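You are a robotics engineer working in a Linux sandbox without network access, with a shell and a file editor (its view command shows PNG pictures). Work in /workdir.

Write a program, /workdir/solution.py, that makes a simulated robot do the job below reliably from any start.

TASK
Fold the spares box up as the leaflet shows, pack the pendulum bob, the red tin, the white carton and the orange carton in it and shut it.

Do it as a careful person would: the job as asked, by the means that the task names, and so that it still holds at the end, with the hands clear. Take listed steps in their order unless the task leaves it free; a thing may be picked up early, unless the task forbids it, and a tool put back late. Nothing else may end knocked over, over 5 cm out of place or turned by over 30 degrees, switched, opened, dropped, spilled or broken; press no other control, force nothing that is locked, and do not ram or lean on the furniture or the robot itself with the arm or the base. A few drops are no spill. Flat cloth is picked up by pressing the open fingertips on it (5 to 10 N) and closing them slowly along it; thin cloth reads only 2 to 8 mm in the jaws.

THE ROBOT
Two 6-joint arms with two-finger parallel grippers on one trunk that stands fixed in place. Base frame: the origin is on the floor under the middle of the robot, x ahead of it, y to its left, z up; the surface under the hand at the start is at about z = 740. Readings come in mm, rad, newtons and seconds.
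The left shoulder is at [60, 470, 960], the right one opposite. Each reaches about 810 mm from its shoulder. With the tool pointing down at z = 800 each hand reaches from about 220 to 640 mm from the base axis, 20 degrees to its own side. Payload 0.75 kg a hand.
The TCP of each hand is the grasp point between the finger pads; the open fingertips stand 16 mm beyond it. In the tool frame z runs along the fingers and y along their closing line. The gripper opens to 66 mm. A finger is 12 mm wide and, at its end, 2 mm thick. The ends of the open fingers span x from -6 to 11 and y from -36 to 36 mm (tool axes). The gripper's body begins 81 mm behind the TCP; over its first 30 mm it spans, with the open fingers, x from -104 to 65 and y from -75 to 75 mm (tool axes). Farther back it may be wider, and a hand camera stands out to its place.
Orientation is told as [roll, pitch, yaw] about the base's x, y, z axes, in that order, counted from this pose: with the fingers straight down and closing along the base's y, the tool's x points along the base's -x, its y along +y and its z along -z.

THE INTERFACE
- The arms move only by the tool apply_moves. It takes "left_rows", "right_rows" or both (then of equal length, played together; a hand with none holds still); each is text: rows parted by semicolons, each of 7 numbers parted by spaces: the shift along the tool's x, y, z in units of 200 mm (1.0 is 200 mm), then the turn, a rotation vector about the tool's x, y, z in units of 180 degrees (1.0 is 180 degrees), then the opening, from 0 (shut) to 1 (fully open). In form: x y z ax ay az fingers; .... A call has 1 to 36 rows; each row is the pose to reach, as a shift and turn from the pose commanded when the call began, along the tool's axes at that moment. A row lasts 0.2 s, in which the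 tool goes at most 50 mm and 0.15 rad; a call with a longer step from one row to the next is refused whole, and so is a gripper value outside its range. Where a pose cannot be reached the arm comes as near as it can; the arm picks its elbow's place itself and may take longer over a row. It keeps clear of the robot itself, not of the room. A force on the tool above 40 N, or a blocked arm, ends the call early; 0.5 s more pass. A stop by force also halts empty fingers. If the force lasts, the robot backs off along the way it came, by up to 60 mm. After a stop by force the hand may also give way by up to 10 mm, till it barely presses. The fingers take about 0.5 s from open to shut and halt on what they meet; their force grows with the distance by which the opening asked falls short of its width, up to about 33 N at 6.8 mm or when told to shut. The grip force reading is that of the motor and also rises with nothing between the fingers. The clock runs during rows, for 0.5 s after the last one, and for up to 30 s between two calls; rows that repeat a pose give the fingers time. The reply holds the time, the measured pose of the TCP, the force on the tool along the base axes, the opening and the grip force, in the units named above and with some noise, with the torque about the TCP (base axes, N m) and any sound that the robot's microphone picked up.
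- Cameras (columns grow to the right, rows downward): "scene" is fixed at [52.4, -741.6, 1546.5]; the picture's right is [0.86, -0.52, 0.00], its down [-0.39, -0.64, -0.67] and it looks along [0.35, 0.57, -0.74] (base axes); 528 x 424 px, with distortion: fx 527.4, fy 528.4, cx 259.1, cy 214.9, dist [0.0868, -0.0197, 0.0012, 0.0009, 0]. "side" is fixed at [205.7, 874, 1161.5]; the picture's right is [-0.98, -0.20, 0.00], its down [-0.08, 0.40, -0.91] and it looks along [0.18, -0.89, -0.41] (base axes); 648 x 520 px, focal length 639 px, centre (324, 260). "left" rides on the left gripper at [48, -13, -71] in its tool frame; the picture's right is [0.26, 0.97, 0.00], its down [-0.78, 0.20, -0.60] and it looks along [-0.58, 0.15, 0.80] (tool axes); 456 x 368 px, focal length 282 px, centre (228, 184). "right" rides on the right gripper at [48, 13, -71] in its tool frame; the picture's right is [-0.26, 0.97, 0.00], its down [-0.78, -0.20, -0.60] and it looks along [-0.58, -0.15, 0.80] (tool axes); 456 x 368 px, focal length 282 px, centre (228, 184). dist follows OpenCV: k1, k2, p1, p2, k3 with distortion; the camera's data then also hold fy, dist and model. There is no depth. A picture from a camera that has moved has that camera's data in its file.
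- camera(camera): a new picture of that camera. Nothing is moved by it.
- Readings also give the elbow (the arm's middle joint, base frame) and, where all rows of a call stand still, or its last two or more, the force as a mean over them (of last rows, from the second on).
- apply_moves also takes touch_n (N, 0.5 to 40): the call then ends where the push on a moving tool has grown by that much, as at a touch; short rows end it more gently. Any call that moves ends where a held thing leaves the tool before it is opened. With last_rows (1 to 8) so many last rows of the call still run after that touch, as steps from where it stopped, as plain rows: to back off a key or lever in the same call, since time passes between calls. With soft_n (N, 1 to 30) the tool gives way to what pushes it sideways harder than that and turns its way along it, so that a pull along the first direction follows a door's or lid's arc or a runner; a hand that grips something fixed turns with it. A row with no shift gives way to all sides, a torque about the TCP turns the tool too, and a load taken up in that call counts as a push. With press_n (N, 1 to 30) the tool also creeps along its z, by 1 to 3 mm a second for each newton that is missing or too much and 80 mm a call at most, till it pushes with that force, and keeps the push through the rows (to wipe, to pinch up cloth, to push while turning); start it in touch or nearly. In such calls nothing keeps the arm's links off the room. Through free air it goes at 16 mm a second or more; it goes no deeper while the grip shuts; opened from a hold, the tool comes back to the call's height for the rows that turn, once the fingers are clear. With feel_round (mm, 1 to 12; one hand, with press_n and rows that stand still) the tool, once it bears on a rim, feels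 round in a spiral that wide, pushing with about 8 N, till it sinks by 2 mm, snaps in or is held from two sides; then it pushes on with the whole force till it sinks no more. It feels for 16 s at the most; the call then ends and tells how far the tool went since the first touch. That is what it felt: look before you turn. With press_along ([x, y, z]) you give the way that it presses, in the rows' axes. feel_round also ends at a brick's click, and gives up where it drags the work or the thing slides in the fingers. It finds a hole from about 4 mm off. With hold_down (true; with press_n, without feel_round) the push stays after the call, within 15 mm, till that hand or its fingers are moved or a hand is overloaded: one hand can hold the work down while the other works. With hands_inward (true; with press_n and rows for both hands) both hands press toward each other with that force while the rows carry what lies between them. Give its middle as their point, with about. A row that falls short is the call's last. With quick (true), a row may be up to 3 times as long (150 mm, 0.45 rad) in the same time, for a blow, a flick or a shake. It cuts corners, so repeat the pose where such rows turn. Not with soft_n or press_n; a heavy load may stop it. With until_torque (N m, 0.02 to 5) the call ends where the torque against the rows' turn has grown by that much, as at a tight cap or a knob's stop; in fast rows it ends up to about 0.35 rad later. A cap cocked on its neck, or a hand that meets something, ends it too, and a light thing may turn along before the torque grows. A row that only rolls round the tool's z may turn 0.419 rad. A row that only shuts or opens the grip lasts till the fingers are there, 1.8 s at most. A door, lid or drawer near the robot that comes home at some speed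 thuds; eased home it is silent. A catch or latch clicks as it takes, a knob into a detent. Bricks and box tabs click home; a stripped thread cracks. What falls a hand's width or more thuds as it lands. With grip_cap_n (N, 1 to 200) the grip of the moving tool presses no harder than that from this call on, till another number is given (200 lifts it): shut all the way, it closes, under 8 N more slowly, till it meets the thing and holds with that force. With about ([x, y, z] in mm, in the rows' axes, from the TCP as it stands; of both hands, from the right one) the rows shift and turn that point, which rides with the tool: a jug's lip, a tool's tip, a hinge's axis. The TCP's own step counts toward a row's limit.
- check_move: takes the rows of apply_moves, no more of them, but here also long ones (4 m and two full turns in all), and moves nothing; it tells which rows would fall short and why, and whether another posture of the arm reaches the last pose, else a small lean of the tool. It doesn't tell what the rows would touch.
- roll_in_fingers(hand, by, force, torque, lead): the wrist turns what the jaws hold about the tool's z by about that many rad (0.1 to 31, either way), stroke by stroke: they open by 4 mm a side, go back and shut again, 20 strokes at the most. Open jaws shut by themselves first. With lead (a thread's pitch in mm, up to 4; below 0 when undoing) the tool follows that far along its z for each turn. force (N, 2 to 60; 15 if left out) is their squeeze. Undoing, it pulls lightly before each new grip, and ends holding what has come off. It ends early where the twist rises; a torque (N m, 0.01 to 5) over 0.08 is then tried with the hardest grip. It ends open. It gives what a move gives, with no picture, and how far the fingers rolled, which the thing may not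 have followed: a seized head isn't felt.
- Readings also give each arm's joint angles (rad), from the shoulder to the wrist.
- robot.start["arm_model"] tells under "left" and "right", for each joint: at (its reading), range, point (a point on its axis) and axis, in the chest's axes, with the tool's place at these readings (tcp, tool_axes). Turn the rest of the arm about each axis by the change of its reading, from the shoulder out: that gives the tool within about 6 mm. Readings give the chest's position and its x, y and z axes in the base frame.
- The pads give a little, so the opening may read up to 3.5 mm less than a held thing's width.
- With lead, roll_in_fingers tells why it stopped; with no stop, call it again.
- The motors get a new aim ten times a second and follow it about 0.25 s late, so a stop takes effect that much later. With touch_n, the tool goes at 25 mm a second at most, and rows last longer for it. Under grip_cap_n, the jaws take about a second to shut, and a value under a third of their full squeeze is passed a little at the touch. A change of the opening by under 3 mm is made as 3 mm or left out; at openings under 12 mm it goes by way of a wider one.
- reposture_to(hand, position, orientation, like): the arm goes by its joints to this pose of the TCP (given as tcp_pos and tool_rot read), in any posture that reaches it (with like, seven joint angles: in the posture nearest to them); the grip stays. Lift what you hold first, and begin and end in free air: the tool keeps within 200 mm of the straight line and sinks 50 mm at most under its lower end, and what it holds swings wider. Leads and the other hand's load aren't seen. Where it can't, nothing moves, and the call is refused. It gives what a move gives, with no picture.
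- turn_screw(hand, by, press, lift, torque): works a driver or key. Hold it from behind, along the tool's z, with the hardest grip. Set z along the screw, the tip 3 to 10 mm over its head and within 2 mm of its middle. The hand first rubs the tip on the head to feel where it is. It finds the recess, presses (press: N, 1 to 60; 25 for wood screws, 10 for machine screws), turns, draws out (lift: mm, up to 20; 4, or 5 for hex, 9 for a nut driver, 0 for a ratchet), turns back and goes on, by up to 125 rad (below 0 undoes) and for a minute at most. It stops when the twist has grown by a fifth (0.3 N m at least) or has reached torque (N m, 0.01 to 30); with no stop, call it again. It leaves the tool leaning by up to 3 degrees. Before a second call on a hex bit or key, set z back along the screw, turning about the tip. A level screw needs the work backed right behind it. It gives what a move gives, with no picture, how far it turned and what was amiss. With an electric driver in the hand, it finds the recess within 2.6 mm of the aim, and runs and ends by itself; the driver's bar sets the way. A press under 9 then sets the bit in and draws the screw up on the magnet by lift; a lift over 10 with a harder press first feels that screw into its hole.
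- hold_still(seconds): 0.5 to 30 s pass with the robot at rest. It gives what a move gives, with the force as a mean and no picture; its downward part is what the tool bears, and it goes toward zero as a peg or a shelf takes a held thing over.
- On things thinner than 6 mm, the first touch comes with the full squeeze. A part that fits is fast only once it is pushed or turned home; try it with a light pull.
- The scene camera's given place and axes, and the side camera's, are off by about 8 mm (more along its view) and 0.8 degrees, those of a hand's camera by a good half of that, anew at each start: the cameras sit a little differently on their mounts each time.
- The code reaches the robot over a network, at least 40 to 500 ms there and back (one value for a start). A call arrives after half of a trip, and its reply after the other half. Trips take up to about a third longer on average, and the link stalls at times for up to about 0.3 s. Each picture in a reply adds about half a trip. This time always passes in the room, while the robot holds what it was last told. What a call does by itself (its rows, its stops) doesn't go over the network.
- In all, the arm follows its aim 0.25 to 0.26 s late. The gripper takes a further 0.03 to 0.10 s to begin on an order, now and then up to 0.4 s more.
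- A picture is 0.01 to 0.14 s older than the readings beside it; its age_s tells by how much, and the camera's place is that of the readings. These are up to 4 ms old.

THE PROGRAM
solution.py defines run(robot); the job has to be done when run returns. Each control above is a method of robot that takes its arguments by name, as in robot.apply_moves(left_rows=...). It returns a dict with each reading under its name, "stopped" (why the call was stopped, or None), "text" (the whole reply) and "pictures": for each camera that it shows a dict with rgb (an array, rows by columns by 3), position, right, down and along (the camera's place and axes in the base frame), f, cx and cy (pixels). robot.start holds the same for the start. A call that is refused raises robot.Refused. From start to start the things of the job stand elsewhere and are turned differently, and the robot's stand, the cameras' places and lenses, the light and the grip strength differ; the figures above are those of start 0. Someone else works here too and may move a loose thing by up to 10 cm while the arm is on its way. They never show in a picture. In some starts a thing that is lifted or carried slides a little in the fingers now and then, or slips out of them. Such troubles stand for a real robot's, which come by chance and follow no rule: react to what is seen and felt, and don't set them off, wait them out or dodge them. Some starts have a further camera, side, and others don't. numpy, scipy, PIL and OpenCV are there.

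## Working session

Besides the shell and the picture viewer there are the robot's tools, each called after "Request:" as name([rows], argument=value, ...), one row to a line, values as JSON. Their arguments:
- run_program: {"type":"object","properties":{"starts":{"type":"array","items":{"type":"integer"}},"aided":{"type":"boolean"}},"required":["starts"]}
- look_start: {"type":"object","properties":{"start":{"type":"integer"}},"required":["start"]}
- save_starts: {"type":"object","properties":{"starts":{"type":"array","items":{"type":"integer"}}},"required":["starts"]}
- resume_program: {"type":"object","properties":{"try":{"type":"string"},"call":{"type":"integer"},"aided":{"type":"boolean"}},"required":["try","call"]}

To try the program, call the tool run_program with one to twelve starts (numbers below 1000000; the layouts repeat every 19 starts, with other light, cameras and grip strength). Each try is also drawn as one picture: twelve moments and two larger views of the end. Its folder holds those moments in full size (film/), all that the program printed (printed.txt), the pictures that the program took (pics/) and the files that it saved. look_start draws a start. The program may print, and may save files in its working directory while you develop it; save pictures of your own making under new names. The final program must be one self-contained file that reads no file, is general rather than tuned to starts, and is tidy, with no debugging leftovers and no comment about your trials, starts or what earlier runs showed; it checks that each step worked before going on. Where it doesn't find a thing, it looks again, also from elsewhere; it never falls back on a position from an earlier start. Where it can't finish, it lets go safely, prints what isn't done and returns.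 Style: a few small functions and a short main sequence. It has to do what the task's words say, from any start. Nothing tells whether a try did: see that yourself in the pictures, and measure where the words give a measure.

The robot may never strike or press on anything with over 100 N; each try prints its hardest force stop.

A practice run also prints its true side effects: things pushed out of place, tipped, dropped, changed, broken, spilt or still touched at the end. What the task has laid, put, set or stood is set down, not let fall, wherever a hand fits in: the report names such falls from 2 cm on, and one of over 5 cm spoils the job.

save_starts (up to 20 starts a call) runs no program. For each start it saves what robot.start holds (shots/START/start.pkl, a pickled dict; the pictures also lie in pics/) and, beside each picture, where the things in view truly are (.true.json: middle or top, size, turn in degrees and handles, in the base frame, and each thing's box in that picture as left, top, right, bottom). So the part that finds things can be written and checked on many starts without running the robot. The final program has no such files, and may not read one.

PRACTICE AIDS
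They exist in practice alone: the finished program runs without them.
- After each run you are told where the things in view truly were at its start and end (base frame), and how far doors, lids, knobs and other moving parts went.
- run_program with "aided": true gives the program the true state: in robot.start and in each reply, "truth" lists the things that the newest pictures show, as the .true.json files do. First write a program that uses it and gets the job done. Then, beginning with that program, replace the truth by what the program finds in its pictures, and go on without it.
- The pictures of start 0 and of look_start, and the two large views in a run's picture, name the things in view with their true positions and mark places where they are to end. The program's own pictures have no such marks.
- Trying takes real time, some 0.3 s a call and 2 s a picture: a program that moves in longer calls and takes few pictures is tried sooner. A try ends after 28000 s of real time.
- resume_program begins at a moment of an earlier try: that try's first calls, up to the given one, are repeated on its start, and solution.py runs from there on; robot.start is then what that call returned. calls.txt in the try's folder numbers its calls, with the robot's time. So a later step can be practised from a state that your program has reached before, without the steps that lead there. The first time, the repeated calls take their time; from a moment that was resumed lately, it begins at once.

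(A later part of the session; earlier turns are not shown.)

```bash
cd /workdir; cat src/sight.py src/look.py
```

```text
from core import *
from scipy.optimize import least_squares

CARD = 3.0
MAT, BROWN = -0.5, 0.39
FINGER = np.array([(x, y, z) for z, xs, thick in ((20, (-7, 12), 6), (-45, (-26, 19), 24)) for x in xs for y in (-3, thick)], float)
SIDE = [(86.5, -83.3), (136, -83.3), (136, 83.3), (86.5, 83.3)]
EAR = [(88.5, 83.3), (134.3, 83.3), (134.3, 122), (124.5, 142), (88.5, 142)]
WING = [(82, -293), (124, -278), (124, -190), (116, -172), (107, -159), (95, -148.5), (82, -143)]


def mirrored(outline, u=-1, v=1):
    return [(a * u, b * v) for a, b in outline]


def whole(half):
    return half + mirrored(half)[::-1]


Panel = namedtuple("Panel", "parent crease axis outline")
PANELS = {
    "base": Panel(None, (0, 0), X, whole([(86.5, -86.5), (86.5, 86.5)])),
    "left side": Panel("base", (86.5, 0), -Y, SIDE),
    "right side": Panel("base", (-86.5, 0), Y, mirrored(SIDE)),
    "left front ear": Panel("left side", (0, 83.3), X, EAR),
    "right front ear": Panel("right side", (0, 83.3), X, mirrored(EAR)),
    "left back ear": Panel("left side", (0, -83.3), -X, mirrored(EAR, 1, -0.995)),
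    "right back ear": Panel("right side", (0, -83.3), -X, mirrored(EAR, -1, -0.995)),
    "front wall": Panel("base", (0, 86.5), X, whole([(86, 86.5), (86, 135.5)])),
    "wall top": Panel("front wall", (0, 135.5), X, whole([(83.5, 135.5), (83.5, 142.3)])),
    "inner wall": Panel("wall top", (0, 142.3), X, whole([(83.5, 142.3), (80.5, 189.5), (64, 189.5), (62, 193), (33, 193), (31, 189.5)])),
    "back wall": Panel("base", (0, -86.5), -X, whole([(85, -135.7), (85, -86.5)])),
    "lid": Panel("back wall", (0, -135.7), -X, whole([(82.5, -299.7), (82.5, -135.7)])),
    "left lid wing": Panel("lid", (82, 0), -Y, WING),
    "right lid wing": Panel("lid", (-82, 0), Y, mirrored(WING)),
    "lid flap": Panel("lid", (0, -299.7), -X, whole([(66, -341), (78, -299.7)])),
}
CREASES = list(PANELS)[1:]


class Box:
    """The spares box: where its base lies, and how many degrees each crease is folded."""

    def __init__(self, T, angles=()):
        self.T, self.angles = T, {**dict.fromkeys(CREASES, 0.0), **dict(angles)}

    def bent(self, angles):
        return Box(self.T, {**self.angles, **angles})

    def outlines(self):
        return [put(T, [(*corner, CARD / 2) for corner in PANELS[name].outline]) for name, T in self.frames().items()]

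    def frames(self):
        found = {"base": self.T}
        for name in CREASES:
            panel = PANELS[name]
            found[name] = found[panel.parent] @ about(vec(*panel.crease, CARD / 2), turn(panel.axis, self.angles[name]))
        return found

    def at(self, *point):
        return put(self.T, point)

    def along(self, *direction):
        return self.T[:3, :3] @ vec(*direction)


def rim(outline, step=4):
    """Points round an outline, and the way it runs at each."""
    corners = np.array([(*corner, 0) for corner in outline], float)
    points, ways = [], []
    for a, b in zip(corners, np.roll(corners, -1, 0)):
        count = int(np.linalg.norm(b - a) / step) + 1
        points += [a + (b - a) * t for t in (np.arange(count) + 0.5) / count]
        ways += [unit(b - a)] * count
    return np.array(points), np.array(ways)


RIMS = {name: rim(panel.outline) for name, panel in PANELS.items()}


def cast_of(rgb):
    """The gains that take a camera's colour cast out, judged by the blue mat."""
    logs = np.log(cv2.GaussianBlur(rgb.astype(np.float32), (0, 0), 1.5) + 4)
    red, green = logs[..., 0] - logs[..., 2], logs[..., 1] - logs[..., 2]
    blue = (red < -0.08) & (green < 0) & (rgb.max(2) > 60)
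    blue &= abs(red - np.median(red[blue])) < 0.12
    return np.exp(vec(MAT - np.median(red[blue]), 0.7 * MAT - np.median(green[blue]), 0)).astype(np.float32)


class View:
    """A picture, and the place it was taken from."""

    def __init__(self, picture, gains, arm=None):
        self.picture, self.arm, self.q = picture, arm, arm.q if arm else None
        self.T = arm.eye(self.q) if arm else camera_frame(picture)
        self.rgb = cv2.GaussianBlur(picture["rgb"].astype(np.float32), (0, 0), 0.7) * gains
        self.chroma = -np.diff(np.log(self.rgb + 4)) * (self.rgb.max(2, keepdims=True) > 25)
        for side in (1, -1) if arm else ():
            finger = put(arm.truly(self.q)[0], (FINGER + Y * arm.width / 2) * (1, side, 1))
            self.chroma[self.covered([finger]) > 0] = np.nan
        self.warmth = self.chroma.sum(2)
        self.card = np.float32(abs(self.warmth - BROWN) < 0.22) - (self.warmth < MAT / 2)

    def covered(self, shapes):
        """The pixels that convex shapes cover, each given by its corners."""
        mask = np.zeros(self.rgb.shape[:2], np.float32)
        for pixels in map(self.project, shapes):
            pixels = pixels[np.isfinite(pixels[:, 0])]
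            if len(pixels):
                cv2.fillConvexPoly(mask, cv2.convexHull(np.int32((pixels - 0.5) * 8)), 1, shift=3)
        return mask

    def rectified(self, image, points):
        return sample(image, self.project(points))

    def project(self, points):
        """Pixels of points; not a number for those far out of view."""
        local = put(inv(self.T), points)
        x, y = np.moveaxis(local[..., :2] / np.where(local[..., 2:] > 15, local[..., 2:], np.nan), -1, 0)
        k1, k2, p1, p2, k3 = self.picture.get("dist", np.zeros(5))
        r = np.where(x * x + y * y < (1.5 if k1 else 30), x * x + y * y, np.nan)
        bulge = 1 + r * (k1 + r * (k2 + r * k3))
        x, y = x * bulge + 2 * p1 * x * y + p2 * (r + 2 * x * x), y * bulge + 2 * p2 * x * y + p1 * (r + 2 * y * y)
        c = self.picture
        return np.stack([x * c["f"] + c["cx"], y * c.get("fy", c["f"]) + c["cy"]], -1)


def sample(image, pixels):
    at = np.nan_to_num(pixels - 0.5, nan=-9).astype(np.float32)
    return cv2.remap(image, at[..., 0], at[..., 1], cv2.INTER_LINEAR, borderValue=(np.nan,) * 3)


def grid(low, high, step, z):
    x, y = np.meshgrid(np.arange(low[0], high[0], step), np.arange(low[1], high[1], step))
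    return np.stack([x, y, np.full_like(x, z)], -1).astype(float)


def search_box(views, angles=(), step=4.0):
    """Lay the box's outline over the pictures at every turn, layer by layer, and give the place where it covers most card."""
    table, half = grid((-150, -1050), (1000, 550), step, TABLE + CARD), int(370 / step)
    layers = {}
    for outline in Box(np.eye(4), angles).outlines():
        layers.setdefault(int(outline[:, 2].mean() // 30), []).append(outline)
    seen = {k: sum(np.nan_to_num(view.rectified(view.card, table + Z * (np.vstack(layer)[:, 2].mean() - CARD / 2))) for view in views)
            for k, layer in layers.items()}
    found = []
    for yaw in np.arange(-75, 76, 3):
        shapes = {k: np.zeros((2 * half + 1,) * 2, np.float32) for k in layers}
        for k, layer in layers.items():
            for outline in layer:
                cv2.fillPoly(shapes[k], [np.int32(np.round((outline @ turn(Z, yaw).T)[:, :2] / step + half))], 1)
        shapes[0] -= (cv2.dilate(shapes[0], np.ones((13, 13))) - shapes[0]) * (len(layers) == 1)
        scores = sum(cv2.filter2D(seen[k], -1, shapes[k], borderType=cv2.BORDER_CONSTANT) for k in layers)
        _, score, _, (column, row) = cv2.minMaxLoc(scores)
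        found.append((score, frame(table[row, column] - CARD * Z, turn(Z, yaw))))
    return Box(max(found, key=lambda pair: pair[0])[1], angles)


def overlap(views, box):
    """How many pixels of card and how many of mat the box covers in the views."""
    outlines = box.outlines()
    shown = np.concatenate([view.card[view.covered(outlines) > 0] for view in views])
    return np.sum(shown > 0), np.sum(shown < 0)


def silhouette(view, box):
    """Points of the box that should stand out against the background: their panels, places and outward ways in the picture."""
    slabs, found = [], []
    for name, T in box.frames().items():
        points, ways = RIMS[name]
        lower = 1.8 if T[2, 2] > 0.99 else 0.5
        faces = put(T, [points + lower * Z, points + CARD * Z])
        slabs.append(faces.reshape(-1, 3))
        pixels = view.project(faces)
        run = view.project(faces[0] + ways @ T[:3, :3].T) - pixels[0]
        length = np.linalg.norm(run, axis=1)
        good = np.isfinite(pixels.sum((0, 2))) & (length > 0.25)
        for sign in (1, -1):
            out = sign * run[good, ::-1] * (1, -1) / length[good, None]
            upper = ((pixels[1] - pixels[0])[good] * out).sum(1) > 0
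            found.append((np.full(len(out), name), np.where(upper[:, None], faces[1, good], faces[0, good]), out))
    names, points, out = map(np.concatenate, zip(*found))
    if not len(names):
        return names, points, out
    free = (sample(view.covered(slabs), view.project(points)[:, None] + vec(2, 4, 6)[:, None] * out[:, None]) < 0.5).all(1)
    return names[free], points[free], out[free]


def edge_offsets(view, pixels, out, reach):
    """How far out from each pixel the card gives way to the mat; not a number where it doesn't."""
    steps = np.arange(-reach - 3, reach + 3.1, 0.5)
    line = pixels[:, None] + steps[:, None] * out[:, None]
    warmth, excess = np.nan_to_num(sample(view.warmth, line)), sample(view.rgb[..., 0] - view.rgb[..., 2], line)
    crossing = (warmth[:, :-12] > 0.15) & (warmth[:, 12:] < -0.2)
    score = crossing * (warmth[:, 5:-7] - warmth[:, 7:-5]) * np.exp(-0.5 * (steps[6:-6] / reach) ** 2)
    first = score.argmax(1)
    window = np.take_along_axis(excess, first[:, None] + np.arange(13), 1)
    card, mat = window[:, 1:3].mean(1, keepdims=True), window[:, -3:-1].mean(1, keepdims=True)
    offsets = steps[first + 2] - 0.25 + 0.5 * np.clip((window[:, 2:11] - mat) / (card - mat + 1e-6), 0, 1).sum(1)
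    return np.where(score.max(1) > 0.04, offsets, np.nan)


def edge_equations(view, box, reach):
    """The measured offsets of the silhouette, and how they depend on the box's pose and creases."""
    names, points, out = silhouette(view, box)
    if not len(names):
        return np.zeros((0, 6 + len(CREASES))), np.zeros(0), names
    pixels, frames = view.project(points), box.frames()
    slope = np.stack([((view.project(points + 0.1 * axis) - pixels) * out).sum(1) * 10 for axis in np.eye(3)], 1)
    local = slope @ box.T[:3, :3]
    J = np.hstack([local, np.cross(put(inv(box.T), points), local), np.zeros((len(points), len(CREASES)))])
    for name in set(names):
        mine = names == name
        while name != "base":
            panel, T = PANELS[name], frames[name]
            lever = points[mine] - put(T, (*panel.crease, CARD / 2))
            J[mine, 6 + CREASES.index(name)] = (np.cross(T[:3, :3] @ panel.axis, lever) * slope[mine]).sum(1)
            name = panel.parent
    return np.nan_to_num(J), edge_offsets(view, pixels, out, reach), names


Fit = namedtuple("Fit", "box spread matched")
FREE = vec(40, 40, 40, 0.1, 0.1, 0.1)
ON_TABLE = vec(15, 15, 0.7, 0.003, 0.003, 0.08)


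def fit_box(views, box, doubt=ON_TABLE, loose=(), reaches=(20, 14, 9, 6, 4, 3)):
    """Fit the box to its outline in the views; loose names the creases in doubt, with degrees."""
    prior = np.r_[doubt, [dict(loose).get(name, 0.01) * DEG for name in CREASES]] ** -2.0
    x, fitted = np.zeros(len(prior)), box
    for reach in reaches:
        J, offsets, names = map(np.concatenate, zip(*[edge_equations(view, fitted, reach) for view in views]))
        r, step, blur = np.nan_to_num(offsets), np.zeros(len(x)), max(0.6, reach / 5)
        for widen in (4, 2, 1, 1, 1):
            weight = np.isfinite(offsets) / (1 + ((r - J @ step) / (blur * widen)) ** 2) / (3 * blur) ** 2
            H = J.T @ (J * weight[:, None]) + np.diag(prior)
            step = np.linalg.solve(H, J.T @ (weight * r) - prior * x)
        x += step
        fitted = Box(box.T @ twist(x), {name: box.angles[name] + x[6 + k] / DEG for k, name in enumerate(CREASES)})
    return Fit(fitted, np.linalg.inv(H), Counter(names[abs(offsets - J @ step) < 1.2]))


def refit(views, box, doubts):
    """Fit the box anew; each crease in doubt is first tried through its range of angles, the expected one winning a tie."""
    def merit(name, angle):
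        card, mat = overlap(views, fitted.bent({name: angle}))
        return card - mat - 3 * abs(angle - box.angles[name])
    loose = {name: 8 if name in doubts else 3 for name, angle in box.angles.items() if abs(angle) > 2 or name in doubts}
    fitted = Box(fit_box(views, box, loose=loose).box.T, box.angles)
    for name, (low, high) in [*doubts.items()] * 2:
        fitted = fitted.bent({name: max(np.arange(low, high + 1, 4), key=lambda angle: merit(name, angle))})
    return fit_box(views, fitted, loose=loose, reaches=(12, 8, 5, 3))


ARM_DOUBT = np.r_[vec(2, 0.5, 0.5, 3, 3, 3) * DEG, 8, 8, 4, vec(0.4, 0.4) * DEG, 4, 4, 4, vec(0.4, 0.4, 0.4) * DEG]


def calibrate(sightings):
    """Find each arm's errors from views of the flat blank and their fits; give the blank, and by how much each view disagrees."""
    arms = list(dict.fromkeys(view.arm for view, _ in sightings))
    floor = np.diag(vec(0.6, 0.6, 0.6, 0.002, 0.002, 0.002) ** 2)
    terms = [(view, inv(fit.box.T) @ view.T, np.linalg.cholesky(np.linalg.inv(fit.spread[:6, :6] + floor)).T) for view, fit in sightings]
    start = level(sightings[0][1].box.T)

    def unpack(x):
        return dict(zip(arms, x[:-3].reshape(-1, 17) * ARM_DOUBT)), start @ twist([100 * x[-3], 100 * x[-2], 0, 0, 0, x[-1]])

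    def misses(x):
        errors, place = unpack(x)
        return np.concatenate([x] + [weight @ untwist(seen @ inv(view.arm.eye(view.q, errors[view.arm])) @ place) for view, seen, weight in terms])

    best = least_squares(misses, np.zeros(17 * len(arms) + 3), loss="soft_l1", f_scale=2, max_nfev=20)
    errors, place = unpack(best.x)
    for arm in arms:
        arm.errors = errors[arm]
    return Box(place), np.sqrt(np.mean(best.fun[len(best.x):].reshape(-1, 6) ** 2, 1))


def level(T):
    """The same place, laid flat on the table."""
    return frame((*T[:2, 3], TABLE), turn(Z, heading(T[:3, 0])))
from things import *

HANDY = {"left": vec(340, 260, 950), "right": vec(340, -400, 950)}
TURNS = [(-70, 10, -20), (-60, -10, 25), (-25, 30, 0), (-10, -15, -30), (10, -15, 30), (25, 30, 0), (60, -10, -25), (70, 10, 20)]


class Job:
    """The robot, its cameras, and what it knows of the box."""

    def __init__(self, robot):
        self.rig = Rig(robot)
        self.left, self.right = self.rig.left, self.rig.right
        self.gains = {name: cast_of(picture["rgb"]) for name, picture in robot.start["pictures"].items()}
        self.box = None

    def view(self, name):
        return View(self.rig.robot.camera(camera=name)["pictures"][name], self.gains[name], getattr(self.rig, name, None))

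    def look(self, arm, target, turns, distance=330):
        """Views of a target between the open fingers, with the wrist at about each yaw, pitch and roll."""
        views, sight = [], arm.mount[:3, :3] @ turn(X, 6) @ Z
        for yaw, pitch, roll in turns:
            R = turn(Z, heading(arm.out_to(target)) + yaw) @ turn(Y, pitch) @ turn(X, roll) @ aimed(Y)
            wish = np.clip(target - R @ (sight * distance + arm.mount[:3, 3]), (280, -999, self.rig.headroom + 30), (470, 999, 1150))
            for retreat in np.arange(0, 0.8, 0.08):
                place = wish + retreat * (HANDY[arm.side] - wish)
                swivel = Rotation.align_vectors([unit(target - place - R @ arm.mount[:3, 3])], [R @ sight])[0].as_matrix()
                spot = Spot(frame(place, swivel @ R), 1)
                if arm.reaches(spot):
                    arm.travel(spot)
                    views.append(self.view(arm.side))
                    break
        return views

    def know(self, box):
        self.box = box
        self.rig.headroom = max(np.vstack(box.outlines())[:, 2].max() + 50, TABLE + 100)

    def see(self, arm, v, doubts=()):
        """Look at the box about v and bring its place and creases up to date; doubts gives creases' least, likely and greatest angles."""
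        doubts = dict(doubts)
        self.know(self.box.bent({name: angles[1] for name, angles in doubts.items()}))
        box, views = self.box, []
        for turns in ([(-35, 12, 0), (35, 12, 0)], [(0, 25, 0), (60, 5, 15)], [(-60, 5, -15), (0, -10, 0)]):
            views = views[-1:] + self.look(arm, box.at(0, v, 20), turns)
            for lost in (False, True):
                box = search_box(views, self.box.angles) if lost else box
                fit = refit(views, box, {name: angles[::2] for name, angles in doubts.items()})
                card, mat = overlap(views, fit.box)
                note("see", fit, card, mat, lost)
                if sum(fit.matched.values()) > 90 and mat < 0.025 * card:
                    return self.know(Box(level(fit.box.T), fit.box.angles))
        raise Stuck("the box is not to be seen as it should be")


def calibrate_arms(job):
    """Find the flat blank and learn from it how far the arms' readings are off."""
    views = [job.view("scene"), job.view("right")]
    job.know(search_box(views + job.look(job.right, vec(400, -280, TABLE), [(-30, 10, 0), (30, 10, 0)], 400)))
    for _ in range(3):
        sightings = []
        for arm, v in ((job.right, -40), (job.left, 20)):
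            fits = [(view, fit_box([view], search_box([view]), FREE)) for view in job.look(arm, job.box.at(0, v, 0), TURNS, 310)]
            note("sighted", fits)
            sightings += [(view, fit) for view, fit in fits if sum(fit.matched.values()) > 100]
        if min(sum(view.arm is arm for view, _ in sightings) for arm in (job.left, job.right)) >= 4:
            box, misses = calibrate(sightings)
            job.know(box)
            note("calibrated", misses)
            if np.percentile(misses, 80) < 2:
                return
    raise Stuck("the flat blank is not to be found")
```

```bash
cd /workdir; cat src/things.py src/carry.py src/main.py
```

```text
from sight import *

Kind = namedtuple("Kind", "length width heights hues")
KINDS = {
    "pendulum bob": Kind(55, 55, (9,), (70, 105)),
    "red tin": Kind(52, 52, (3, 19), (-25, 30)),
    "orange carton": Kind(60, 45, (3, 20), (33, 70)),
    "white carton": Kind(75, 30, (19,), None),
}
Thing = namedtuple("Thing", "name place yaw")
CARD_CHROMA, WHITE_CHROMA = vec(0.17, 0.22), vec(-0.02, -0.08)


def oddness(view, box):
    """How surely each pixel shows something that is neither mat nor box."""
    least, hidden = view.rgb.min(2), np.isnan(view.warmth)
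    usual = cv2.medianBlur(np.uint8(np.where(hidden, np.median(least[~hidden]), least).clip(0, 255)), 151)
    off_mat = np.maximum((view.warmth - 0.05) / 0.3, (np.log((least + 4) / (usual + 4.0)) - 0.25) / 0.3)
    off_card = np.minimum((np.linalg.norm(view.chroma - CARD_CHROMA, axis=2) - 0.12) / 0.12, (view.warmth - MAT / 2) / 0.1)
    on_box = cv2.dilate(view.covered(box.outlines()), np.ones((5, 5))) > 0
    return np.float32(np.where(on_box, off_card, off_mat).clip(0, 1))


def seen_mean(maps):
    """The mean of maps where they show anything."""
    count = np.isfinite(maps).sum(0)
    return np.float32(np.nansum(maps, 0) / np.where(count, count, np.nan))


def template(kind, yaw, step):
    """Weights that add up to one over a thing's shape and to minus one round it."""
    offsets = np.arange(-round(48 / step), round(48 / step) + 1) * step
    along, across, _ = np.moveaxis(np.stack(np.meshgrid(offsets, offsets, 0), -1)[:, :, 0] @ turn(Z, yaw), -1, 0)
    outside = np.hypot(along, across) - kind.width / 2
    if kind.length > kind.width:
        outside = np.maximum(abs(along) - kind.length / 2, abs(across) - kind.width / 2)
    inner, ring = (np.clip(0.5 - (outside - rim) / step, 0, 1) for rim in (0, 7))
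    return np.float32(inner / inner.sum() - (ring - inner) / (ring - inner).sum())


class Scene:
    """What some views show of the loose things on the table."""

    def __init__(self, views, box):
        self.views, self.odd = views, [oddness(view, box) for view in views]

    def solid(self, points, heights):
        """How surely something fills the room over points of the table, at all of these heights."""
        return seen_mean([np.min([view.rectified(odd, points + Z * height) for height in heights], 0) for view, odd in zip(self.views, self.odd)])

    def colour(self, points, blur):
        """The strength and hue of the colour at points; the views with least glare count most."""
        tints = [view.rectified(view.chroma, points) - WHITE_CHROMA for view in self.views]
        tints = np.array([cv2.GaussianBlur(np.nan_to_num(tint), (0, 0), blur) for tint in tints])
        weights = np.sum(tints ** 2, -1, keepdims=True) + 1e-6
        red, yellow = np.moveaxis(np.sum(tints * weights, 0) / weights.sum(0), -1, 0)
        return np.hypot(red, yellow), np.arctan2(yellow, red) / DEG

    def match(self, kind, points, yaws):
        """The score, place and turn at which a kind's shape and colour fit best."""
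        step, found = points[0, 1, 0] - points[0, 0, 0], []
        solid = np.nan_to_num(self.solid(points, kind.heights), nan=0.3)
        strength, hue = self.colour(points + Z * kind.heights[-1], 7 / step)
        coloured = strength < 0.2 if kind.hues is None else (strength > 0.15) & (kind.hues[0] < hue) & (hue < kind.hues[1])
        for yaw in yaws if kind.length > kind.width else (0,):
            _, score, _, (column, row) = cv2.minMaxLoc(cv2.filter2D(solid, -1, template(kind, yaw, step)) * coloured)
            found.append((score, points[row, column], yaw))
        return max(found, key=lambda hit: hit[0])

    def find(self, name, low, high, enough=0.55):
        """The thing of that name between two corners on the table, or None."""
        kind = KINDS[name]
        _, place, yaw = self.match(kind, grid(low, high, 3, TABLE), range(0, 180, 10))
        score, place, yaw = self.match(kind, grid(place - 56, place + 56, 1, TABLE), range(yaw - 8, yaw + 9))
        if name == "pendulum bob":
            tab = self.solid(place + np.array([[(r * np.cos(a), r * np.sin(a), 0) for a in np.arange(0, 360, 5) * DEG] for r in (32, 35)]), (9,))
            yaw = 5 * np.argmax(sum(np.roll(np.nansum(tab, 0), shift) for shift in (-2, -1, 0, 1, 2)))
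        note("find", name, place, yaw, score)
        return Thing(name, place, yaw) if score > enough else None
from look import *

EVERYWHERE = (vec(190, -330, 0), vec(780, 620, 0))
SURVEY = [("left", (440, 90)), ("left", (390, 400)), ("right", (560, -90))]
PARKING = (vec(305, 250, 0), vec(520, 600, 0))
MIDDLE = (vec(305, 20, 0), vec(520, 250, 0))
CELLS = {"orange carton": (-32, -46), "white carton": (42, -36), "pendulum bob": (-33, 25), "red tin": (34, 35)}
Grasp = namedtuple("Grasp", "arm thing R width cost")


def survey(job, places=SURVEY):
    """What lies on the table."""
    views = []
    for side, place in places:
        views += job.look(getattr(job.rig, side), vec(*place, TABLE), [(-40, -3, 0), (40, -3, 0)], 380)
    return Scene(views, job.box)


def locate(job, name, scene):
    """Where a thing lies; if it is not in the scene, look again."""
    thing = scene.find(name, *EVERYWHERE)
    for place in product((330, 560), (-150, 150, 420)):
        if thing:
            return thing
        arm = job.left if place[1] > 0 else job.right
        thing = Scene(job.look(arm, vec(*place, TABLE), [(-60, 0, 0), (0, 0, 0), (60, 0, 0)]), job.box).find(name, *EVERYWHERE)
    if not thing:
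        raise Stuck(f"the {name} is not to be found")
    return thing


def look_closely(job, arm, thing):
    scene = Scene(job.look(arm, thing.place, [(-45, 0, 0), (45, 0, 0)], 250), job.box)
    return scene.find(thing.name, thing.place - 130, thing.place + 130)


class Room:
    """How far each place on the table is from anything other than the thing to be moved."""

    def __init__(self, scene, box, thing):
        self.points = grid(*EVERYWHERE, 4, TABLE)
        taken = np.uint8(~(scene.solid(self.points, (12,)) < 0.4))
        kind, local = KINDS[thing.name], (self.points - thing.place) @ turn(Z, thing.yaw)
        taken[(abs(local[..., 0]) < kind.length / 2 + 14) & (abs(local[..., 1]) < kind.width / 2 + 9)] = 0
        self.to_things = 4 * cv2.distanceTransform(1 - taken, cv2.DIST_L2, 5)
        for outline in box.outlines():
            cv2.fillPoly(taken, [np.int32((outline - EVERYWHERE[0])[:, :2] / 4)], 1)
        self.to_any = 4 * cv2.distanceTransform(1 - taken, cv2.DIST_L2, 5)

    def crowding(self, spot):
        """By how many mm the fingertips and the hand's low parts come too near to things."""
        body = put(spot.T, HULL[4:])
        tips = [tip_of(spot.T, spot.grip, finger) for finger in (1, -1)]
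        points = np.vstack([tips, body[body[:, 2] < TABLE + 58]])
        free = np.nan_to_num(sample(self.to_things, (points[None, :, :2] - EVERYWHERE[0][:2]) / 4)[0], nan=99)
        return np.maximum(np.where(np.arange(len(points)) < 2, 12, 25) - free, 0).sum()

    def places(self, low, high):
        """Free places between two corners, the ones near the first corner first."""
        points, free = self.points[::5, ::5].reshape(-1, 3), self.to_any[::5, ::5].ravel()
        good = (free > 48) & np.all((points[:, :2] > low[:2]) & (points[:, :2] < high[:2]), 1)
        cost = np.linalg.norm((points - low)[:, :2] * (1, 0.5), axis=1) + 6 * np.maximum(66 - free, 0)
        return points[good][np.argsort(cost[good])]


def at_thing(place, R, opening, lift=0):
    """The Spot that has the fingertips astride a thing."""
    return hand(place + Z * (4.5 + lift) + 4.5 * R[:, 2] * (1, 1, 0), R, min(opening / GAP, 1))


def grasps(arm, thing, room, slants=(0, 10, 20, 30, 38, 45), square=False):
    """The ways in which an arm can take a thing, the best first."""
    kind = KINDS[thing.name]
    if kind.length > kind.width:
        ways = [(90 + skew, kind.width, abs(skew)) for skew in ((0,) if square else (0, -14, 14, -28, 28))]
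        ways += [] if square or kind.length > GAP - 5 else [(0, kind.length, 45)]
    else:
        ways = [(angle, kind.width, ((angle - 90) / 12) ** 2 * ("bob" in thing.name)) for angle in (range(30, 151, 15) if "bob" in thing.name else range(0, 180, 15))]
    found = []
    for (angle, width, cost), slant, flip, side in product(ways, slants, (1, -1), (1, -1)):
        closing = turn(Z, thing.yaw + angle) @ X
        R = aimed(flip * closing, lean(side * np.cross(Z, closing), slant))
        spot = at_thing(thing.place, R, width + 20)
        cost += slant + 3 * room.crowding(spot) + 2 * max(abs(heading(-R[:, 0] @ turn(Z, heading(arm.out_to(thing.place))))) / 20 - 3, 0)
        found.append(Grasp(arm, thing, R, width, cost))
    for grasp in sorted(found, key=lambda grasp: grasp.cost):
        if arm.reaches(*[at_thing(thing.place + unit(arm.out_to(thing.place)) * 8, grasp.R, GAP, lift) for lift in (0, 70)]):
            yield grasp


def holds(grasp):
    return abs(grasp.arm.width - grasp.width + 1) < 5.5 and grasp.arm.read("grasp_force") > 3


def carry(grasp, place, yaw, height):
    """Take a thing, carry it at a height, turn it by yaw and set it down at a place; false if it was missed or lost."""
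    arm, start, wide = grasp.arm, grasp.thing.place, grasp.width + 20
    arm.travel(at_thing(start, grasp.R, wide, 70))
    arm.move(*[at_thing(start, grasp.R, wide)] * 2, *[at_thing(start, grasp.R, 0)] * 4, step=14)
    note("grasp", arm)
    here, R = start, grasp.R
    if holds(grasp):
        arm.move(at_thing(start, R, 0, height), step=20, free=True)
    if holds(grasp):
        here, R = place, turn(Z, yaw) @ R
        arm.travel(at_thing(place, R, 0, height), over=0)
    done = holds(grasp)
    if done:
        arm.move(*[at_thing(place, R, 0, 0.5)] * 2, step=10)
        done = holds(grasp)
        note("set", arm)
    loose = Spot(arm.pose, min((grasp.width + 9) / GAP, 1))
    arm.move(loose, loose, loose, at_thing(here, R, loose.grip * GAP, 80), step=20, free=True)
    return done


def set_aside(job, scene, thing):
    """Carry a thing to the left hand's side of the table, or nearer to it if that hand cannot take it upright."""
    room = Room(scene, job.box, thing)
    best = [next(grasps(arm, thing, room), None) for arm in (job.left, job.right)]
    if not any(best):
        raise Stuck(f"the {thing.name} is out of reach")
    arm = min(filter(None, best), key=lambda grasp: grasp.cost + 25 * (grasp.arm is job.right)).arm
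    thing = look_closely(job, arm, thing)
    for grasp in grasps(arm, thing, room) if thing else ():
        upright = arm is job.left and grasp.R[2, 2] < -0.9
        for place in room.places(*(PARKING if upright else MIDDLE))[:40]:
            yaw = heading(arm.out_to(place) @ turn(Z, heading(arm.out_to(thing.place))))
            down = at_thing(place, turn(Z, yaw) @ grasp.R, grasp.width + 9)
            if room.crowding(down) == 0 and arm.reaches(down, raised(down, TABLE + 100)):
                note("aside", grasp, place)
                return carry(grasp, place, yaw, 58)


def clear_table(job):
    """Bring the things to be packed out of the way of the folding."""
    for _ in range(14):
        scene = survey(job)
        things = [locate(job, name, scene) for name in KINDS]
        astray = [thing for thing in things if thing.place[1] < PARKING[0][1] - 15 or thing.place[0] > PARKING[1][0] + 15]
        if not astray:
            return
        set_aside(job, scene, min(astray, key=lambda thing: np.linalg.norm(job.left.out_to(thing.place))))
    raise Stuck("the things could not be set aside")


def put_in(job, scene, thing):
    """Carry a thing to its cell in the box."""
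    arm, room = job.left, Room(scene, job.box, thing)
    thing = look_closely(job, arm, thing)
    place = job.box.at(*CELLS[thing.name], CARD) if thing else None
    for grasp in grasps(arm, thing, room, (0, 8, 16), square=True) if thing else ():
        for yaw in heading(job.box.along(1, 0, 0)) - heading(grasp.R[:, 1]) + vec(0, 180):
            down = at_thing(place, turn(Z, yaw) @ grasp.R, grasp.width + 9)
            if arm.strain(down, raised(down, TABLE + 105), down._replace(T=frame(unit(arm.out_to(place)) * 8) @ down.T)) < 2.4:
                note("pack", grasp, place)
                return carry(grasp, place, yaw, 68)
    return False


def packed(job):
    """The names of the things that lie in the box."""
    scene = Scene(job.look(job.left, job.box.at(0, 0, 20), [(-50, 8, 0), (0, 15, 0), (50, 8, 0)], 280), job.box)
    found = [scene.find(name, job.box.at(0, 0, 0) - 110, job.box.at(0, 0, 0) + 110, 0.4) for name in KINDS]
    return [thing.name for thing in found if thing and abs(put(inv(job.box.T), thing.place)[:2]).max() < 70]


def pack(job):
    inside = []
    for _ in range(10):
        missing = [name for name in CELLS if name not in inside]
        if not missing:
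            return
        scene = survey(job, SURVEY[:2])
        thing = locate(job, missing[0], scene)
        job.see(job.left, 0)
        if not put_in(job, scene, thing) and thing.place[1] < PARKING[0][1] - 15:
            set_aside(job, scene, thing)
        inside = packed(job)
    raise Stuck("not everything could be packed")
from lid import *


def fold_sides(job):
    job.see(job.right, -30)
    place_box(job, FAR_SIDE, square=True)
    fold_side(job, "left side", FAR_SIDE, 146)
    fold_side(job, "right side", NEAR_SIDE, 139)


def fold_all_ears(job):
    place_box(job, BACK_EARS)
    fold_ears(job, "back", job.right, Pin(job.left, job.box, 60, 40), -70)
    lift_inner_wall(job)
    place_box(job, FRONT)
    fold_ears(job, "front", job.left, Pin(job.right, job.box, -35, 30), 90)


STEPS = [calibrate_arms, clear_table, fold_sides, fold_all_ears, fold_front, raise_lid, fold_tabs, pack, shut]


def let_go(rig):
    for arm in (rig.left, rig.right):
        loose = Spot(arm.pose, max(arm.grip, min(arm.width / GAP + 0.2, 1)))
        arm.move(loose, loose, raised(loose, rig.headroom + 30), step=20, free=True)


def run(robot):
    job = Job(robot)
    for number, step in enumerate(STEPS):
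        try:
            step(job)
        except (Stuck, robot.Refused) as reason:
            print(f"Stopped, as {reason}. Not done:", ", ".join(left.__name__.replace("_", " ") for left in STEPS[number:]))
            return let_go(job.rig)
    print("The box is folded, packed and shut.")
```

```bash
cd /workdir; cat src/lid.py dev2.py go.sh logs.sh ed.py build.py exp.py offv.py
```

```text
from fold import *


class Hold:
    """A hand that holds the box by its front wall."""

    def __init__(self, arm, box, aside):
        v = box.along(0, 1, 0)
        self.arm, self.box = arm, box
        self.R = min((aimed(flip * v, turn(v, -aside) @ -Z) for flip in (1, -1)), key=lambda R: arm.strain(hand(box.at(0, 83, 12), R, 0.5)))

    def __enter__(self):
        self.arm.travel(self.spot(0.55, 85), stay=True)
        self.arm.move(self.spot(0.55), self.spot(0.55), *[self.spot(0)] * 4, step=16)
        note("hold", self.arm)
        if not 5 < self.arm.width < 14:
            self.__exit__()
            raise Stuck("the front wall could not be gripped")
        return self

    def __exit__(self, *_):
        self.arm.move(self.spot(0), *[self.spot(0.55)] * 3, self.spot(0.55, 85), step=20, free=True)
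        self.arm.rest()

    def spot(self, grip=0, lift=0, tilt=0, press=0):
        spot = hand(self.box.at(0, 83, 12 + lift), self.R, grip, 0, -Z * press)
        return spot._replace(T=about(self.box.at(0, -86.5, 0), turn(self.box.along(1, 0, 0), tilt)) @ spot.T)

    def drag(self, place):
        self.box = Box(frame((*place, TABLE), self.box.T[:3, :3]), self.box.angles)
        self.arm.move(self.spot(), self.spot(press=8), step=10)


def raise_lid(job):
    """Tip the box onto its back and forward again, which leaves the back wall and the lid raised."""
    for _ in range(3):
        place_box(job, FRONT)
        with Hold(job.right, job.box, 10) as hold:
            job.right.move(*[hold.spot(tilt=tilt) for tilt in range(15, 91, 15)], spin=4)
            note("tipped", job.right)
            job.right.move(*[hold.spot(tilt=tilt) for tilt in range(75, -1, -15)], spin=5)
            job.know(job.box.bent({"back wall": 27, "lid": 10}))
        job.see(job.right, -120, {"back wall": (0, 27, 48), "lid": (0, 10, 32)})
        if job.box.angles["back wall"] + job.box.angles["lid"] > 28:
            return
    raise Stuck("the lid could not be raised")


def twist_tab(arm, box, name, point, slant, goal, rise):
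    """Grip a wing or the flap at a point and twist it far round, so that it springs back square; the lid is let rise meanwhile."""
    start = box.angles[name]

    def spot(bend, width, back=0, lift=0):
        up = rise * max(bend, 0) / goal
        T = box.bent({name: bend, "back wall": box.angles["back wall"] + up, "lid": box.angles["lid"] + 0.7 * up}).frames()[name]
        pointing = T[:3, :3] @ turn(Z, slant) @ Y
        return hand(put(T, (*point, CARD / 2)) - back * pointing + Z * lift, aimed(flip * T[:3, 2], pointing), width / GAP)
    for flip in (1, -1):
        way = [spot(bend, 0) for bend in np.linspace(start, goal, 24)]
        if arm.reaches(spot(start, 40, 50), *way):
            break
    arm.travel(spot(start, 40, 50, 40), spot(start, 40, 50))
    arm.move(spot(start, 40), *[spot(start, 0)] * 4, step=14)
    note("grip", arm)
    end = start
    if 0.8 < arm.width < 6:
        arm.move(*way, spin=7.5)
        note("twisted", arm)
        arm.rig.robot.hold_still(seconds=30)
        end = 0.55 * goal - 3
        arm.move(*[spot(bend, 0) for bend in np.linspace(goal - 7, end, 10)], spin=7.5)
    arm.move(*[spot(end, 26)] * 2, spin=7.5)
    arm.move(spot(end, 26, 50), free=True)


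TABS = {"left lid wing": ((114, -268), 15, 165, 15), "right lid wing": ((-114, -268), -20, 165, 0), "lid flap": ((20, -324), -25, 142, -1.7)}


def fold_tabs(job):
    """Fold the lid's wings and flap, and draw the box to where it is packed."""
    lid = {"back wall": (0, 27, 48), "lid": (0, 10, 32)}
    with Hold(job.left, job.box, 20) as hold:
        hold.drag(LID_UP)
        job.know(hold.box)
        job.see(job.right, -200)
        for name, (point, slant, goal, rise) in TABS.items():
            square = 0.55 * goal
            for _ in range(3):
                if job.box.angles[name] < square - 12:
                    twist_tab(job.right, job.box, name, point, slant, goal, rise)
                    job.see(job.right, -200, {name: (-10, square, 110), **lid})
            if job.box.angles[name] < square - 12:
                raise Stuck(f"the {name} is not folded")
        job.right.rest()
        hold.drag(PACKING)
        job.know(hold.box)
    job.see(job.left, 0)


class Lid:
    """Spots at which the right hand pushes the lid and the left one steadies the box or tucks the flap in."""

    def __init__(self, job):
        self.box, self.u, self.v = job.box, job.box.along(1, 0, 0), job.box.along(0, 1, 0)
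        self.flip = min((1, -1), key=lambda flip: job.left.strain(hand(self.box.at(0, 84, 48), aimed(flip * self.v, lean(-self.v, 45)), 0)))

    def push(self, wall, lid, along, pitch, force=0, clear=0):
        """Two fingertips on the lid's back, so far along it, with the back wall and the lid at these angles."""
        T = self.box.bent({"back wall": wall, "lid": lid}).frames()["lid"]
        R = max((aimed(flip * self.u, lean(self.v, 90 - pitch)) for flip in (1, -1)), key=lambda axes: axes[2, 0])
        return hand(put(T, (0, -135.7 - along, -4 - clear)), R, 0.3, 0, T[:3, 2] * force)

    def steady(self, back=0, push=(0, 0)):
        """The fingers astride the front wall's outer edge."""
        R = aimed(self.flip * self.v, turn(Z, 15) @ lean(-self.v, 45))
        return hand(self.box.at(0, 83.5, 47.5) - back * R[:, 2], R, 11 / GAP, 0, self.box.along(0, *push))

    def tuck(self, lid, flap, force=0, clear=0):
        """A fingertip on the flap's face."""
        T = self.box.bent({"back wall": 90, "lid": lid, "lid flap": flap}).frames()["lid flap"]
        return hand(put(T, (0, -322.7, -clear)), aimed(self.flip * self.v, lean(-self.v, 36)), 0, -self.flip, -self.v * force)


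def shut_lid(job):
    """Push the back wall up, then the lid over, steering the flap inside the front wall."""
    left, right, lid = job.left, job.right, Lid(job)
    wall, top = job.box.angles["back wall"], job.box.angles["lid"]
    left.travel(lid.steady(60), stay=True)
    left.move(lid.steady(10), lid.steady(), lid.steady(0, (0, -6)), lid.steady(0, (-2, -10)), step=10)
    note("steady", left)
    under = lid.push(wall, top, 135, 20, clear=12)
    right.travel(under._replace(T=frame(-70 * lid.v + 15 * Z) @ under.T))
    right.move(under, step=14)
    for way in PUSHES:
        right.move(lid.push(*way), step=8)
        note(f"push {way[:3]}", right)
    left.move(lid.steady(), lid.steady(18), step=10)
    job.rig.move({right: [lid.push(90, 68, 92, 60, 3)], left: [lid.tuck(68, 80, 0, 20)]}, step=4)
    left.move(lid.tuck(68, 80), lid.tuck(68, 108, 4), step=4)
    note("tuck", left)
    job.rig.move({right: [lid.push(90, angle, 92, 60, 4) for angle in (71, 74, 77, 80)], left: [lid.tuck(angle, 108, 4) for angle in (71, 74, 77, 80)]},
                 step=4)
    note("tucked", left)
    left.move(lid.tuck(78, 90, 0, 30), raised(lid.tuck(78, 90, 0, 60), TABLE + 130), step=8, free=True)
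    right.move(lid.push(90, 86, 92, 60, 5), lid.push(90, 90, 92, 60, 5), lid.push(90, 90, 92, 60, 10), step=4)
    note("pressed", right)
    right.move(lid.push(90, 90, 92, 60), lid.push(90, 90, 92, 60, 0, 10), step=4)
    right.move(lid.push(90, 90, 92, 60, 0, 90), free=True)


PUSHES = [(40, 20, 132, 24, 1), (52, 30, 115, 30, 1), (55, 38, 70, 35, 1), (58, 36, 10, 36, 2), (75, 28, 3, 38, 4), (90, 25, 3, 42, 5), (90, 35, 25, 45, 5),
          (90, 48, 45, 50, 5), (90, 58, 55, 55, 4), (90, 58, 75, 58, 3), (90, 60, 95, 60, 3), (90, 62, 92, 60, 3)]


def shut(job):
    job.see(job.right, -100)
    shut_lid(job)
    job.left.rest()
    job.see(job.right, 0, {"back wall": (40, 88, 88), "lid": (31, 91, 91)})
    job.right.rest()
    if job.box.angles["back wall"] + job.box.angles["lid"] < 172:
        raise Stuck("the lid is not shut")
# development wrapper: logs the truth beside the program's estimates, saves and restores its state
import sys, pickle, os, time, traceback
sys.path.insert(0,'/workdir/src')
from main import *
import main
np.set_printoptions(precision=1,suppress=True,linewidth=250)
SHORT={'front wall':'F','wall top':'T','inner wall':'I','right side':'RS','left side':'LS','right front ear':'RF','left front ear':'LF','right back ear':'RB','left back ear':'LB','back wall':'B','lid':'LID','left lid wing':'LW','right lid wing':'RW','lid flap':'FL'}
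SHOW={'fold_sides':'LS RS LF LB RF RB','fold_all_ears':'LS RS LF LB RF RB I T','fold_front':'LS RS LF RF F T I','raise_lid':'B LID LB RB F','fold_tabs':'B LID LW RW FL','pack':'B LID','shut':'B LID LW RW FL LB RB'}
class Spy:
    def __init__(s,robot):
        s._r=robot; s.start=robot.start; s.Refused=robot.Refused; s.T={}; s.n=0; s.fresh=set(); s.show=''; s.log=lambda *a:None; s.note(robot.start); s.t=0
    def note(s,r):
        s.fresh=set()
        for t in r.get('truth',[]) or []: s.T[t['name']]=t; s.fresh.add(t['name'])
    def __getattr__(s,k):
        f=getattr(s._r,k)
        def g(**kw):
            r=f(**kw); s.n+=1; s.note(r); s.t=r.get('time_s',s.t)
            if r.get('stopped'): s.log('!! %d STOP %s'%(s.n,r['stopped'][:110]))
            for key in r:
                if ('sound' in key or 'heard' in key) and r[key]: s.log('!! %d %s: %r'%(s.n,key,r[key]))
            return r
        return g
    def box(s):
        b=s.T['spares box']; return frame([*b['centre'][:2],740],turn(Z,b['yaw']+180))
    def angles(s): return {k:s.T['spares box '+k]['now'] for k,v in SHORT.items() if 'spares box '+k in s.T}
    def ang(s,est=None):
        if 'spares box' not in s.T: return ''
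        b=s.T['spares box']
        o='box %d %d %.0f%s |'%(*b['centre'][:2],(b['yaw']+360)%360-180,' t%s'%b['tilt'] if b['tilt'] else '')
        for k,v in SHORT.items():
            n='spares box '+k
            if n in s.T and v in s.show.split() and (abs(s.T[n]['now'])>1 or est and abs(est[k])>2):
                o+=' %s%s%.0f'%(v,'=' if n in s.fresh else '~',s.T[n]['now'])+('(%+.0f)'%(est[k]-s.T[n]['now']) if est and abs(est[k]-s.T[n]['now'])>2.5 else '')
        return o
def play(robot,resume=None,until=None,verbose=(),only=None,steps=None,pics=False):
    if steps:
        import exp; main.STEPS=[getattr(exp,k) for k in steps]
    f=open('log.txt','w',buffering=1); log=lambda *a: print(*a,file=f)
    s=Spy(robot); s.log=log; first=0; G=np.eye(4); t0=time.time()
    if resume:
        S=pickle.load(open(f'/workdir/runs/{resume[0]}/state_{resume[1]}.pkl','rb'))
        now=s.start; s.start=S['start']; job=Job(s); job.rig.last=now if 'left_tcp_pos' in now else S['last']; s.n=resume[1]; s.T={**S['T'],**s.T}
        for a in (job.left,job.right):
            o=S[a.side]; a.errors=o['errors']; a.row=Row(*[o[k] for k in Row._fields])
        job.know(Box(S['box'],S['angles'])); G=S['G']; first=S['step']; job.rig.abroad={getattr(job.rig,k) for k in S.get('abroad',())}
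    else: job=Job(s)
    aided='spares box' in s.T
    os.makedirs('views',exist_ok=True); plain=job.view
    def view(name):
        v=plain(name); a=v.arm
        pickle.dump(dict(picture={**v.picture,'rgb':cv2.imencode('.png',v.picture['rgb'])[1]},name=name,q=v.q,width=a and a.width,errors=a and a.errors,gains=job.gains[name],T=dict(s.T),fresh=s.fresh,G=G,box=job.box and (job.box.T,job.box.angles)),open('views/%04d.pkl'%s.n,'wb'))
        return v
    job.view=view; pickle.dump({k:v for k,v in s.start.items()},open('start.pkl','wb'))
    def hook(tag,*a):
        nonlocal G
        if tag=='see':
            fit,card,mat,lost=a; e=untwist(inv(G@s.box())@fit.box.T) if aided else np.zeros(6)
            log('%d see%s'%(s.n,' LOST' if lost else ''),vec(e[0],e[1],e[5]*57),'n%d m%.1f%%'%(sum(fit.matched.values()),100*mat/max(card,1)),s.ang(fit.box.angles) if aided else (fit.box.T[:2,3],round(heading(fit.box.T[:3,0])),{SHORT[k]:round(x) for k,x in fit.box.angles.items() if SHORT[k] in s.show.split()}))
        elif tag=='sighted':
            n=[sum(f.matched.values()) for v,f in a[0]]
            if sum(k>100 for k in n)<6: log(s.n,'matched',n)
        elif tag=='dbg':
            a[0](s,log,lambda: Box(job.box.T,s.angles()),G)
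        elif tag=='calibrated':
            if aided: G=job.box.T@inv(s.box())
            log(s.n,'cal',len(a[0]),a[0].max().round(1),'G',put(G,s.box()[:3,3])-s.box()[:3,3] if aided else '','%.1f'%heading(G[:3,0]))
        elif tag=='find':
            name,place,yaw,score=a; t=s.T.get(name)
            if t and 'bob' in name: t=dict(t,yaw=t['yaw']+90,centre=vec(*t['centre'])-turn(Z,t['yaw'])@Y*6)
            e=(place-put(G,(*t['centre'][:2],740)))[:2] if t and aided else np.zeros(2)
            if 'find' in verbose or score<0.65 or abs(e).max()>3: log('%d find'%s.n,name,place[:2].round(),'%.2f'%score,e,'dyaw %.0f'%((yaw-t['yaw']+90)%180-90) if t and aided else '')
        elif tag in ('aside','pack'):
            g,place=a; log('%d %s'%(s.n,tag),g.thing.name,g.arm.side,g.thing.place[:2].round(),'->',place[:2].round(),'lean %.0f w%d cost %.0f'%(np.arccos(-g.R[2,2])/DEG,g.width,g.cost))
        elif step.__name__ in verbose:
            arm=a[0]
            if aided and pics: s.camera(camera='scene' if tag.split()[0] in ('push','grip','twisted','tuck','tucked','pressed') else arm.side)
            Bi=inv(job.box.T)
            log('%d  %s'%(s.n,tag),*[put(Bi,arm.tip(k)) for k in (1,-1)],(Bi[:3,:3]@vec(*arm.read('wrist_force'))).round().astype(int),'g',arm.width,arm.read('grasp_force'),s.ang() if aided else '')
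    note.hook=hook
    try:
        for k,step in enumerate(main.STEPS):
            if k<first or only and step.__name__ not in only: continue
            s.show=SHOW.get(step.__name__,getattr(step,'show','')); step(job)
            S=dict(start=s.start,last=job.rig.last,T=s.T,box=job.box.T,angles=job.box.angles,G=G,step=k+1,abroad=[a.side for a in job.rig.abroad])
            for a in (job.left,job.right): S[a.side]=dict(a.row._asdict(),errors=a.errors)
            pickle.dump(S,open(f'state_{s.n}.pkl','wb')); log('== %s done at call %d, %d s, real %d s cpu %d'%(step.__name__,s.n,s.t,time.time()-t0,time.process_time()))
            if step.__name__==until: break
        else: log('ALL DONE')
    except Stuck as why: log('STUCK in',step.__name__,s.n,why)
    except Exception: log(traceback.format_exc()[-1500:])
#!/bin/bash
# go.sh "args of play"
printf 'import sys; sys.path.insert(0,"/workdir")\nimport dev2\ndef run(robot): dev2.play(robot,%s)\n' "$1" > /workdir/solution.py
#!/bin/bash
# logs.sh [grep args]: logs of the last batch
b=$(ls -d /workdir/runs/* | tail -1 | sed 's/_start.*//')
for d in ${b}_*; do echo "#### $(basename $d) $(stat -c %y $d/start.pkl $d/log.txt | cut -c12-19 | xargs)"; if [ $# -gt 0 ]; then grep -E "$@" $d/log.txt; else cat $d/log.txt; fi | sed -E 's/  +/ /g; s/\[ /[/g; s/ \]/]/g; s/stopped in //; s/; the commanded.*//; s/\(the readings.*//'; done
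def sub(f,*pairs):
    f=f if '/' in f or f.startswith('dev') else 'src/'+f
    s=open('/workdir/'+f).read()
    for a,b in pairs:
        assert a in s,(f,a)
        s=s.replace(a,b)
    open('/workdir/'+f,'w').write(s)
def between(f,a,b,new):
    f=f if '/' in f or f.startswith('dev') else 'src/'+f
    s=open('/workdir/'+f).read(); i=s.index(a); j=s.index(b,i+1) if b else len(s)
    open('/workdir/'+f,'w').write(s[:i]+new+s[j:])
# joins src/*.py into one self-contained file
import re,sys
parts=[open(f'/workdir/src/{m}.py').read() for m in 'core sight things look carry fold lid main'.split()]
parts[0]=parts[0][:parts[0].index('def note(')]
s='\n\n\n'.join(re.sub(r'(?m)^from (\w+ import \*|scipy.optimize import least_squares)\n','',p).strip('\n') for p in parts)+'\n'
s=re.sub(r'(?m)^ *note\(.*\n','',s).replace('from scipy.spatial','from scipy.optimize import least_squares\nfrom scipy.spatial')
s=open('/workdir/src/head.txt').read()+s
compile(s,'solution','exec'); open(sys.argv[1] if len(sys.argv)>1 else '/workdir/solution.py','w').write(s); print(s.count('\n'),'lines')
from main import *
def probe(fingers,tag):
    arm=fingers.arm
    def f(s,log,box,G):
        s.camera(camera=arm.side); B=Box(G@s.box(),s.angles()); sg=np.sign(PANELS[fingers.name].crease[0])
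        o=put(inv(B.frames()[fingers.name]),arm.tip(-fingers.heel)); h=put(inv(B.T),arm.tip(fingers.heel)); F=vec(*arm.read('wrist_force'))
        log('%s th%.1f tip %.1f %.1f heel %.1f %.1f w%.1f/%.1f N%.1f F%.0f,%.0f x%d'%(tag,B.angles[fingers.name],sg*o[0],o[2],sg*h[0],h[2],arm.width,arm.grip*66,arm.read('grasp_force'),F@fingers.out,F[2],B.T[0,3]))
    note('dbg',f)
def pinch1(fingers,pin,last=5,pull=9):
    arm, length, spot = fingers.arm, fingers.length, fingers.spot
    first= min(WIDEST - length - 4, 16)
    wide = first + length + 4
    arm.travel(spot(first, -4, wide, height=75))
    arm.move(spot(first, -4, wide, height=12), spot(first, -4, wide), spot(first, -4, wide, press=14), step=14)
    probe(fingers,'press')
    last=7
    pin.bear(arm,[spot(first + (last - first) * t, -4 + 1.5 * t, wide + (length + last - wide) * t, 4 * t, press=18, pull=5 * t) for t in np.linspace(0.2, 1, 5)]); probe(fingers,'bite')
    for angle in (0,2, 6,11,16,21,27,35,45):
        tighter = arm.read("grasp_force") < 15 and arm.width + 1.6 > length + 3
        width, tilt = fingers.edge(last, angle)
        pin.bear(arm,[spot(last, max(tilt,-2.5), width, press=18, pull=12)._replace(grip=arm.grip - tighter * 3.1 / GAP)]); probe(fingers,angle)
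        if arm.read('grasp_force')<1 and angle>5: break
    eased = [spot(last, tilt, arm.width + 1.6, height=height)._replace(grip=arm.grip) for height in (CARD, 6)]
    free = spot(last + 4, tilt, WIDEST, height=9)
    pin.bear(arm, [*eased, free, free], step=8)
    arm.move(free._replace(T=frame(Z * 55) @ free.T @ frame(-Z * 25)), free=True)
def pinches(job):
    job.see(job.right, -30)
    place_box(job, FAR_SIDE, square=True)
    for name,place,last,v in (("left side",FAR_SIDE,5,-20),("right side",NEAR_SIDE,5,-20)):
        place_box(job, place)
        with Pin(job.left, job.box, 60, 40) as pin:
            job.see(job.right, -60)
            pinch1(Straddle(job.right, job.box, name), pin)
pinches.show='LS RS I T'
# offline: rebuild the views of a run
import sys,pickle,glob,os
sys.path.insert(0,'/workdir/src')
from main import *
np.set_printoptions(precision=1,suppress=True,linewidth=200)
class Fake:
    def __init__(s,st): s.start=st
class Run:
    def __init__(s,run=None):
        s.dir=sorted(glob.glob('/workdir/runs/%s*'%(run or '')))[-1]
        s.job=Job(Fake(pickle.load(open(s.dir+'/start.pkl','rb'))))
        s.ns=sorted(int(f[:4]) for f in os.listdir(s.dir+'/views'))
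    def view(s,n):
        d=pickle.load(open(s.dir+'/views/%04d.pkl'%n,'rb')); p={**d['picture'],'rgb':cv2.imdecode(d['picture']['rgb'],1)}
        a=getattr(s.job.rig,d['name'],None)
        if a:
            q=np.zeros(7); q[JOINTS]=d['q']; s.job.rig.last={**s.job.rig.last,a.side+'_joint angles':q,a.side+'_grip_width':d['width']}; a.errors=d['errors']
        v=View(p,d['gains'],a); v.d=d; v.n=n
        v.box=d['box'] and Box(*d['box'])
        if 'spares box' in d['T']:
            b=d['T']['spares box']; v.true=Box(d['G']@frame([*b['centre'][:2],740],turn(Z,b['yaw']+180)),{k:d['T']['spares box '+k]['now'] for k in CREASES if 'spares box '+k in d['T']})
        return v
    def between(s,a,b): return [s.view(n) for n in s.ns if a<=n<=b]
def draw(v,*boxes):
    im=np.ascontiguousarray(v.picture['rgb'][...,::-1])
    for box,c in zip(boxes,[(0,255,0),(0,0,255),(255,255,0)]):
        for o in box.outlines():
            p=v.project(o)
            if np.isfinite(p).all(): cv2.polylines(im,[np.int32(np.clip(p-0.5,-3000,3000)*8)],True,c,1,cv2.LINE_AA,3)
    im=cv2.resize(im,(456,368))
    if v.arm: im=np.ascontiguousarray(im[::-1,::-1])
    cv2.putText(im,str(v.n),(4,16),0,0.55,(0,255,255),2); return im
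def sheet(ims,cols=3,scale=1,out='/workdir/v/a.png'):
    ims=list(ims); ims+=[ims[0]*0]*(-len(ims)%cols)
    cv2.imwrite(out,cv2.resize(np.vstack([np.hstack(ims[i:i+cols]) for i in range(0,len(ims),cols)]),None,fx=scale,fy=scale,interpolation=cv2.INTER_AREA))
```

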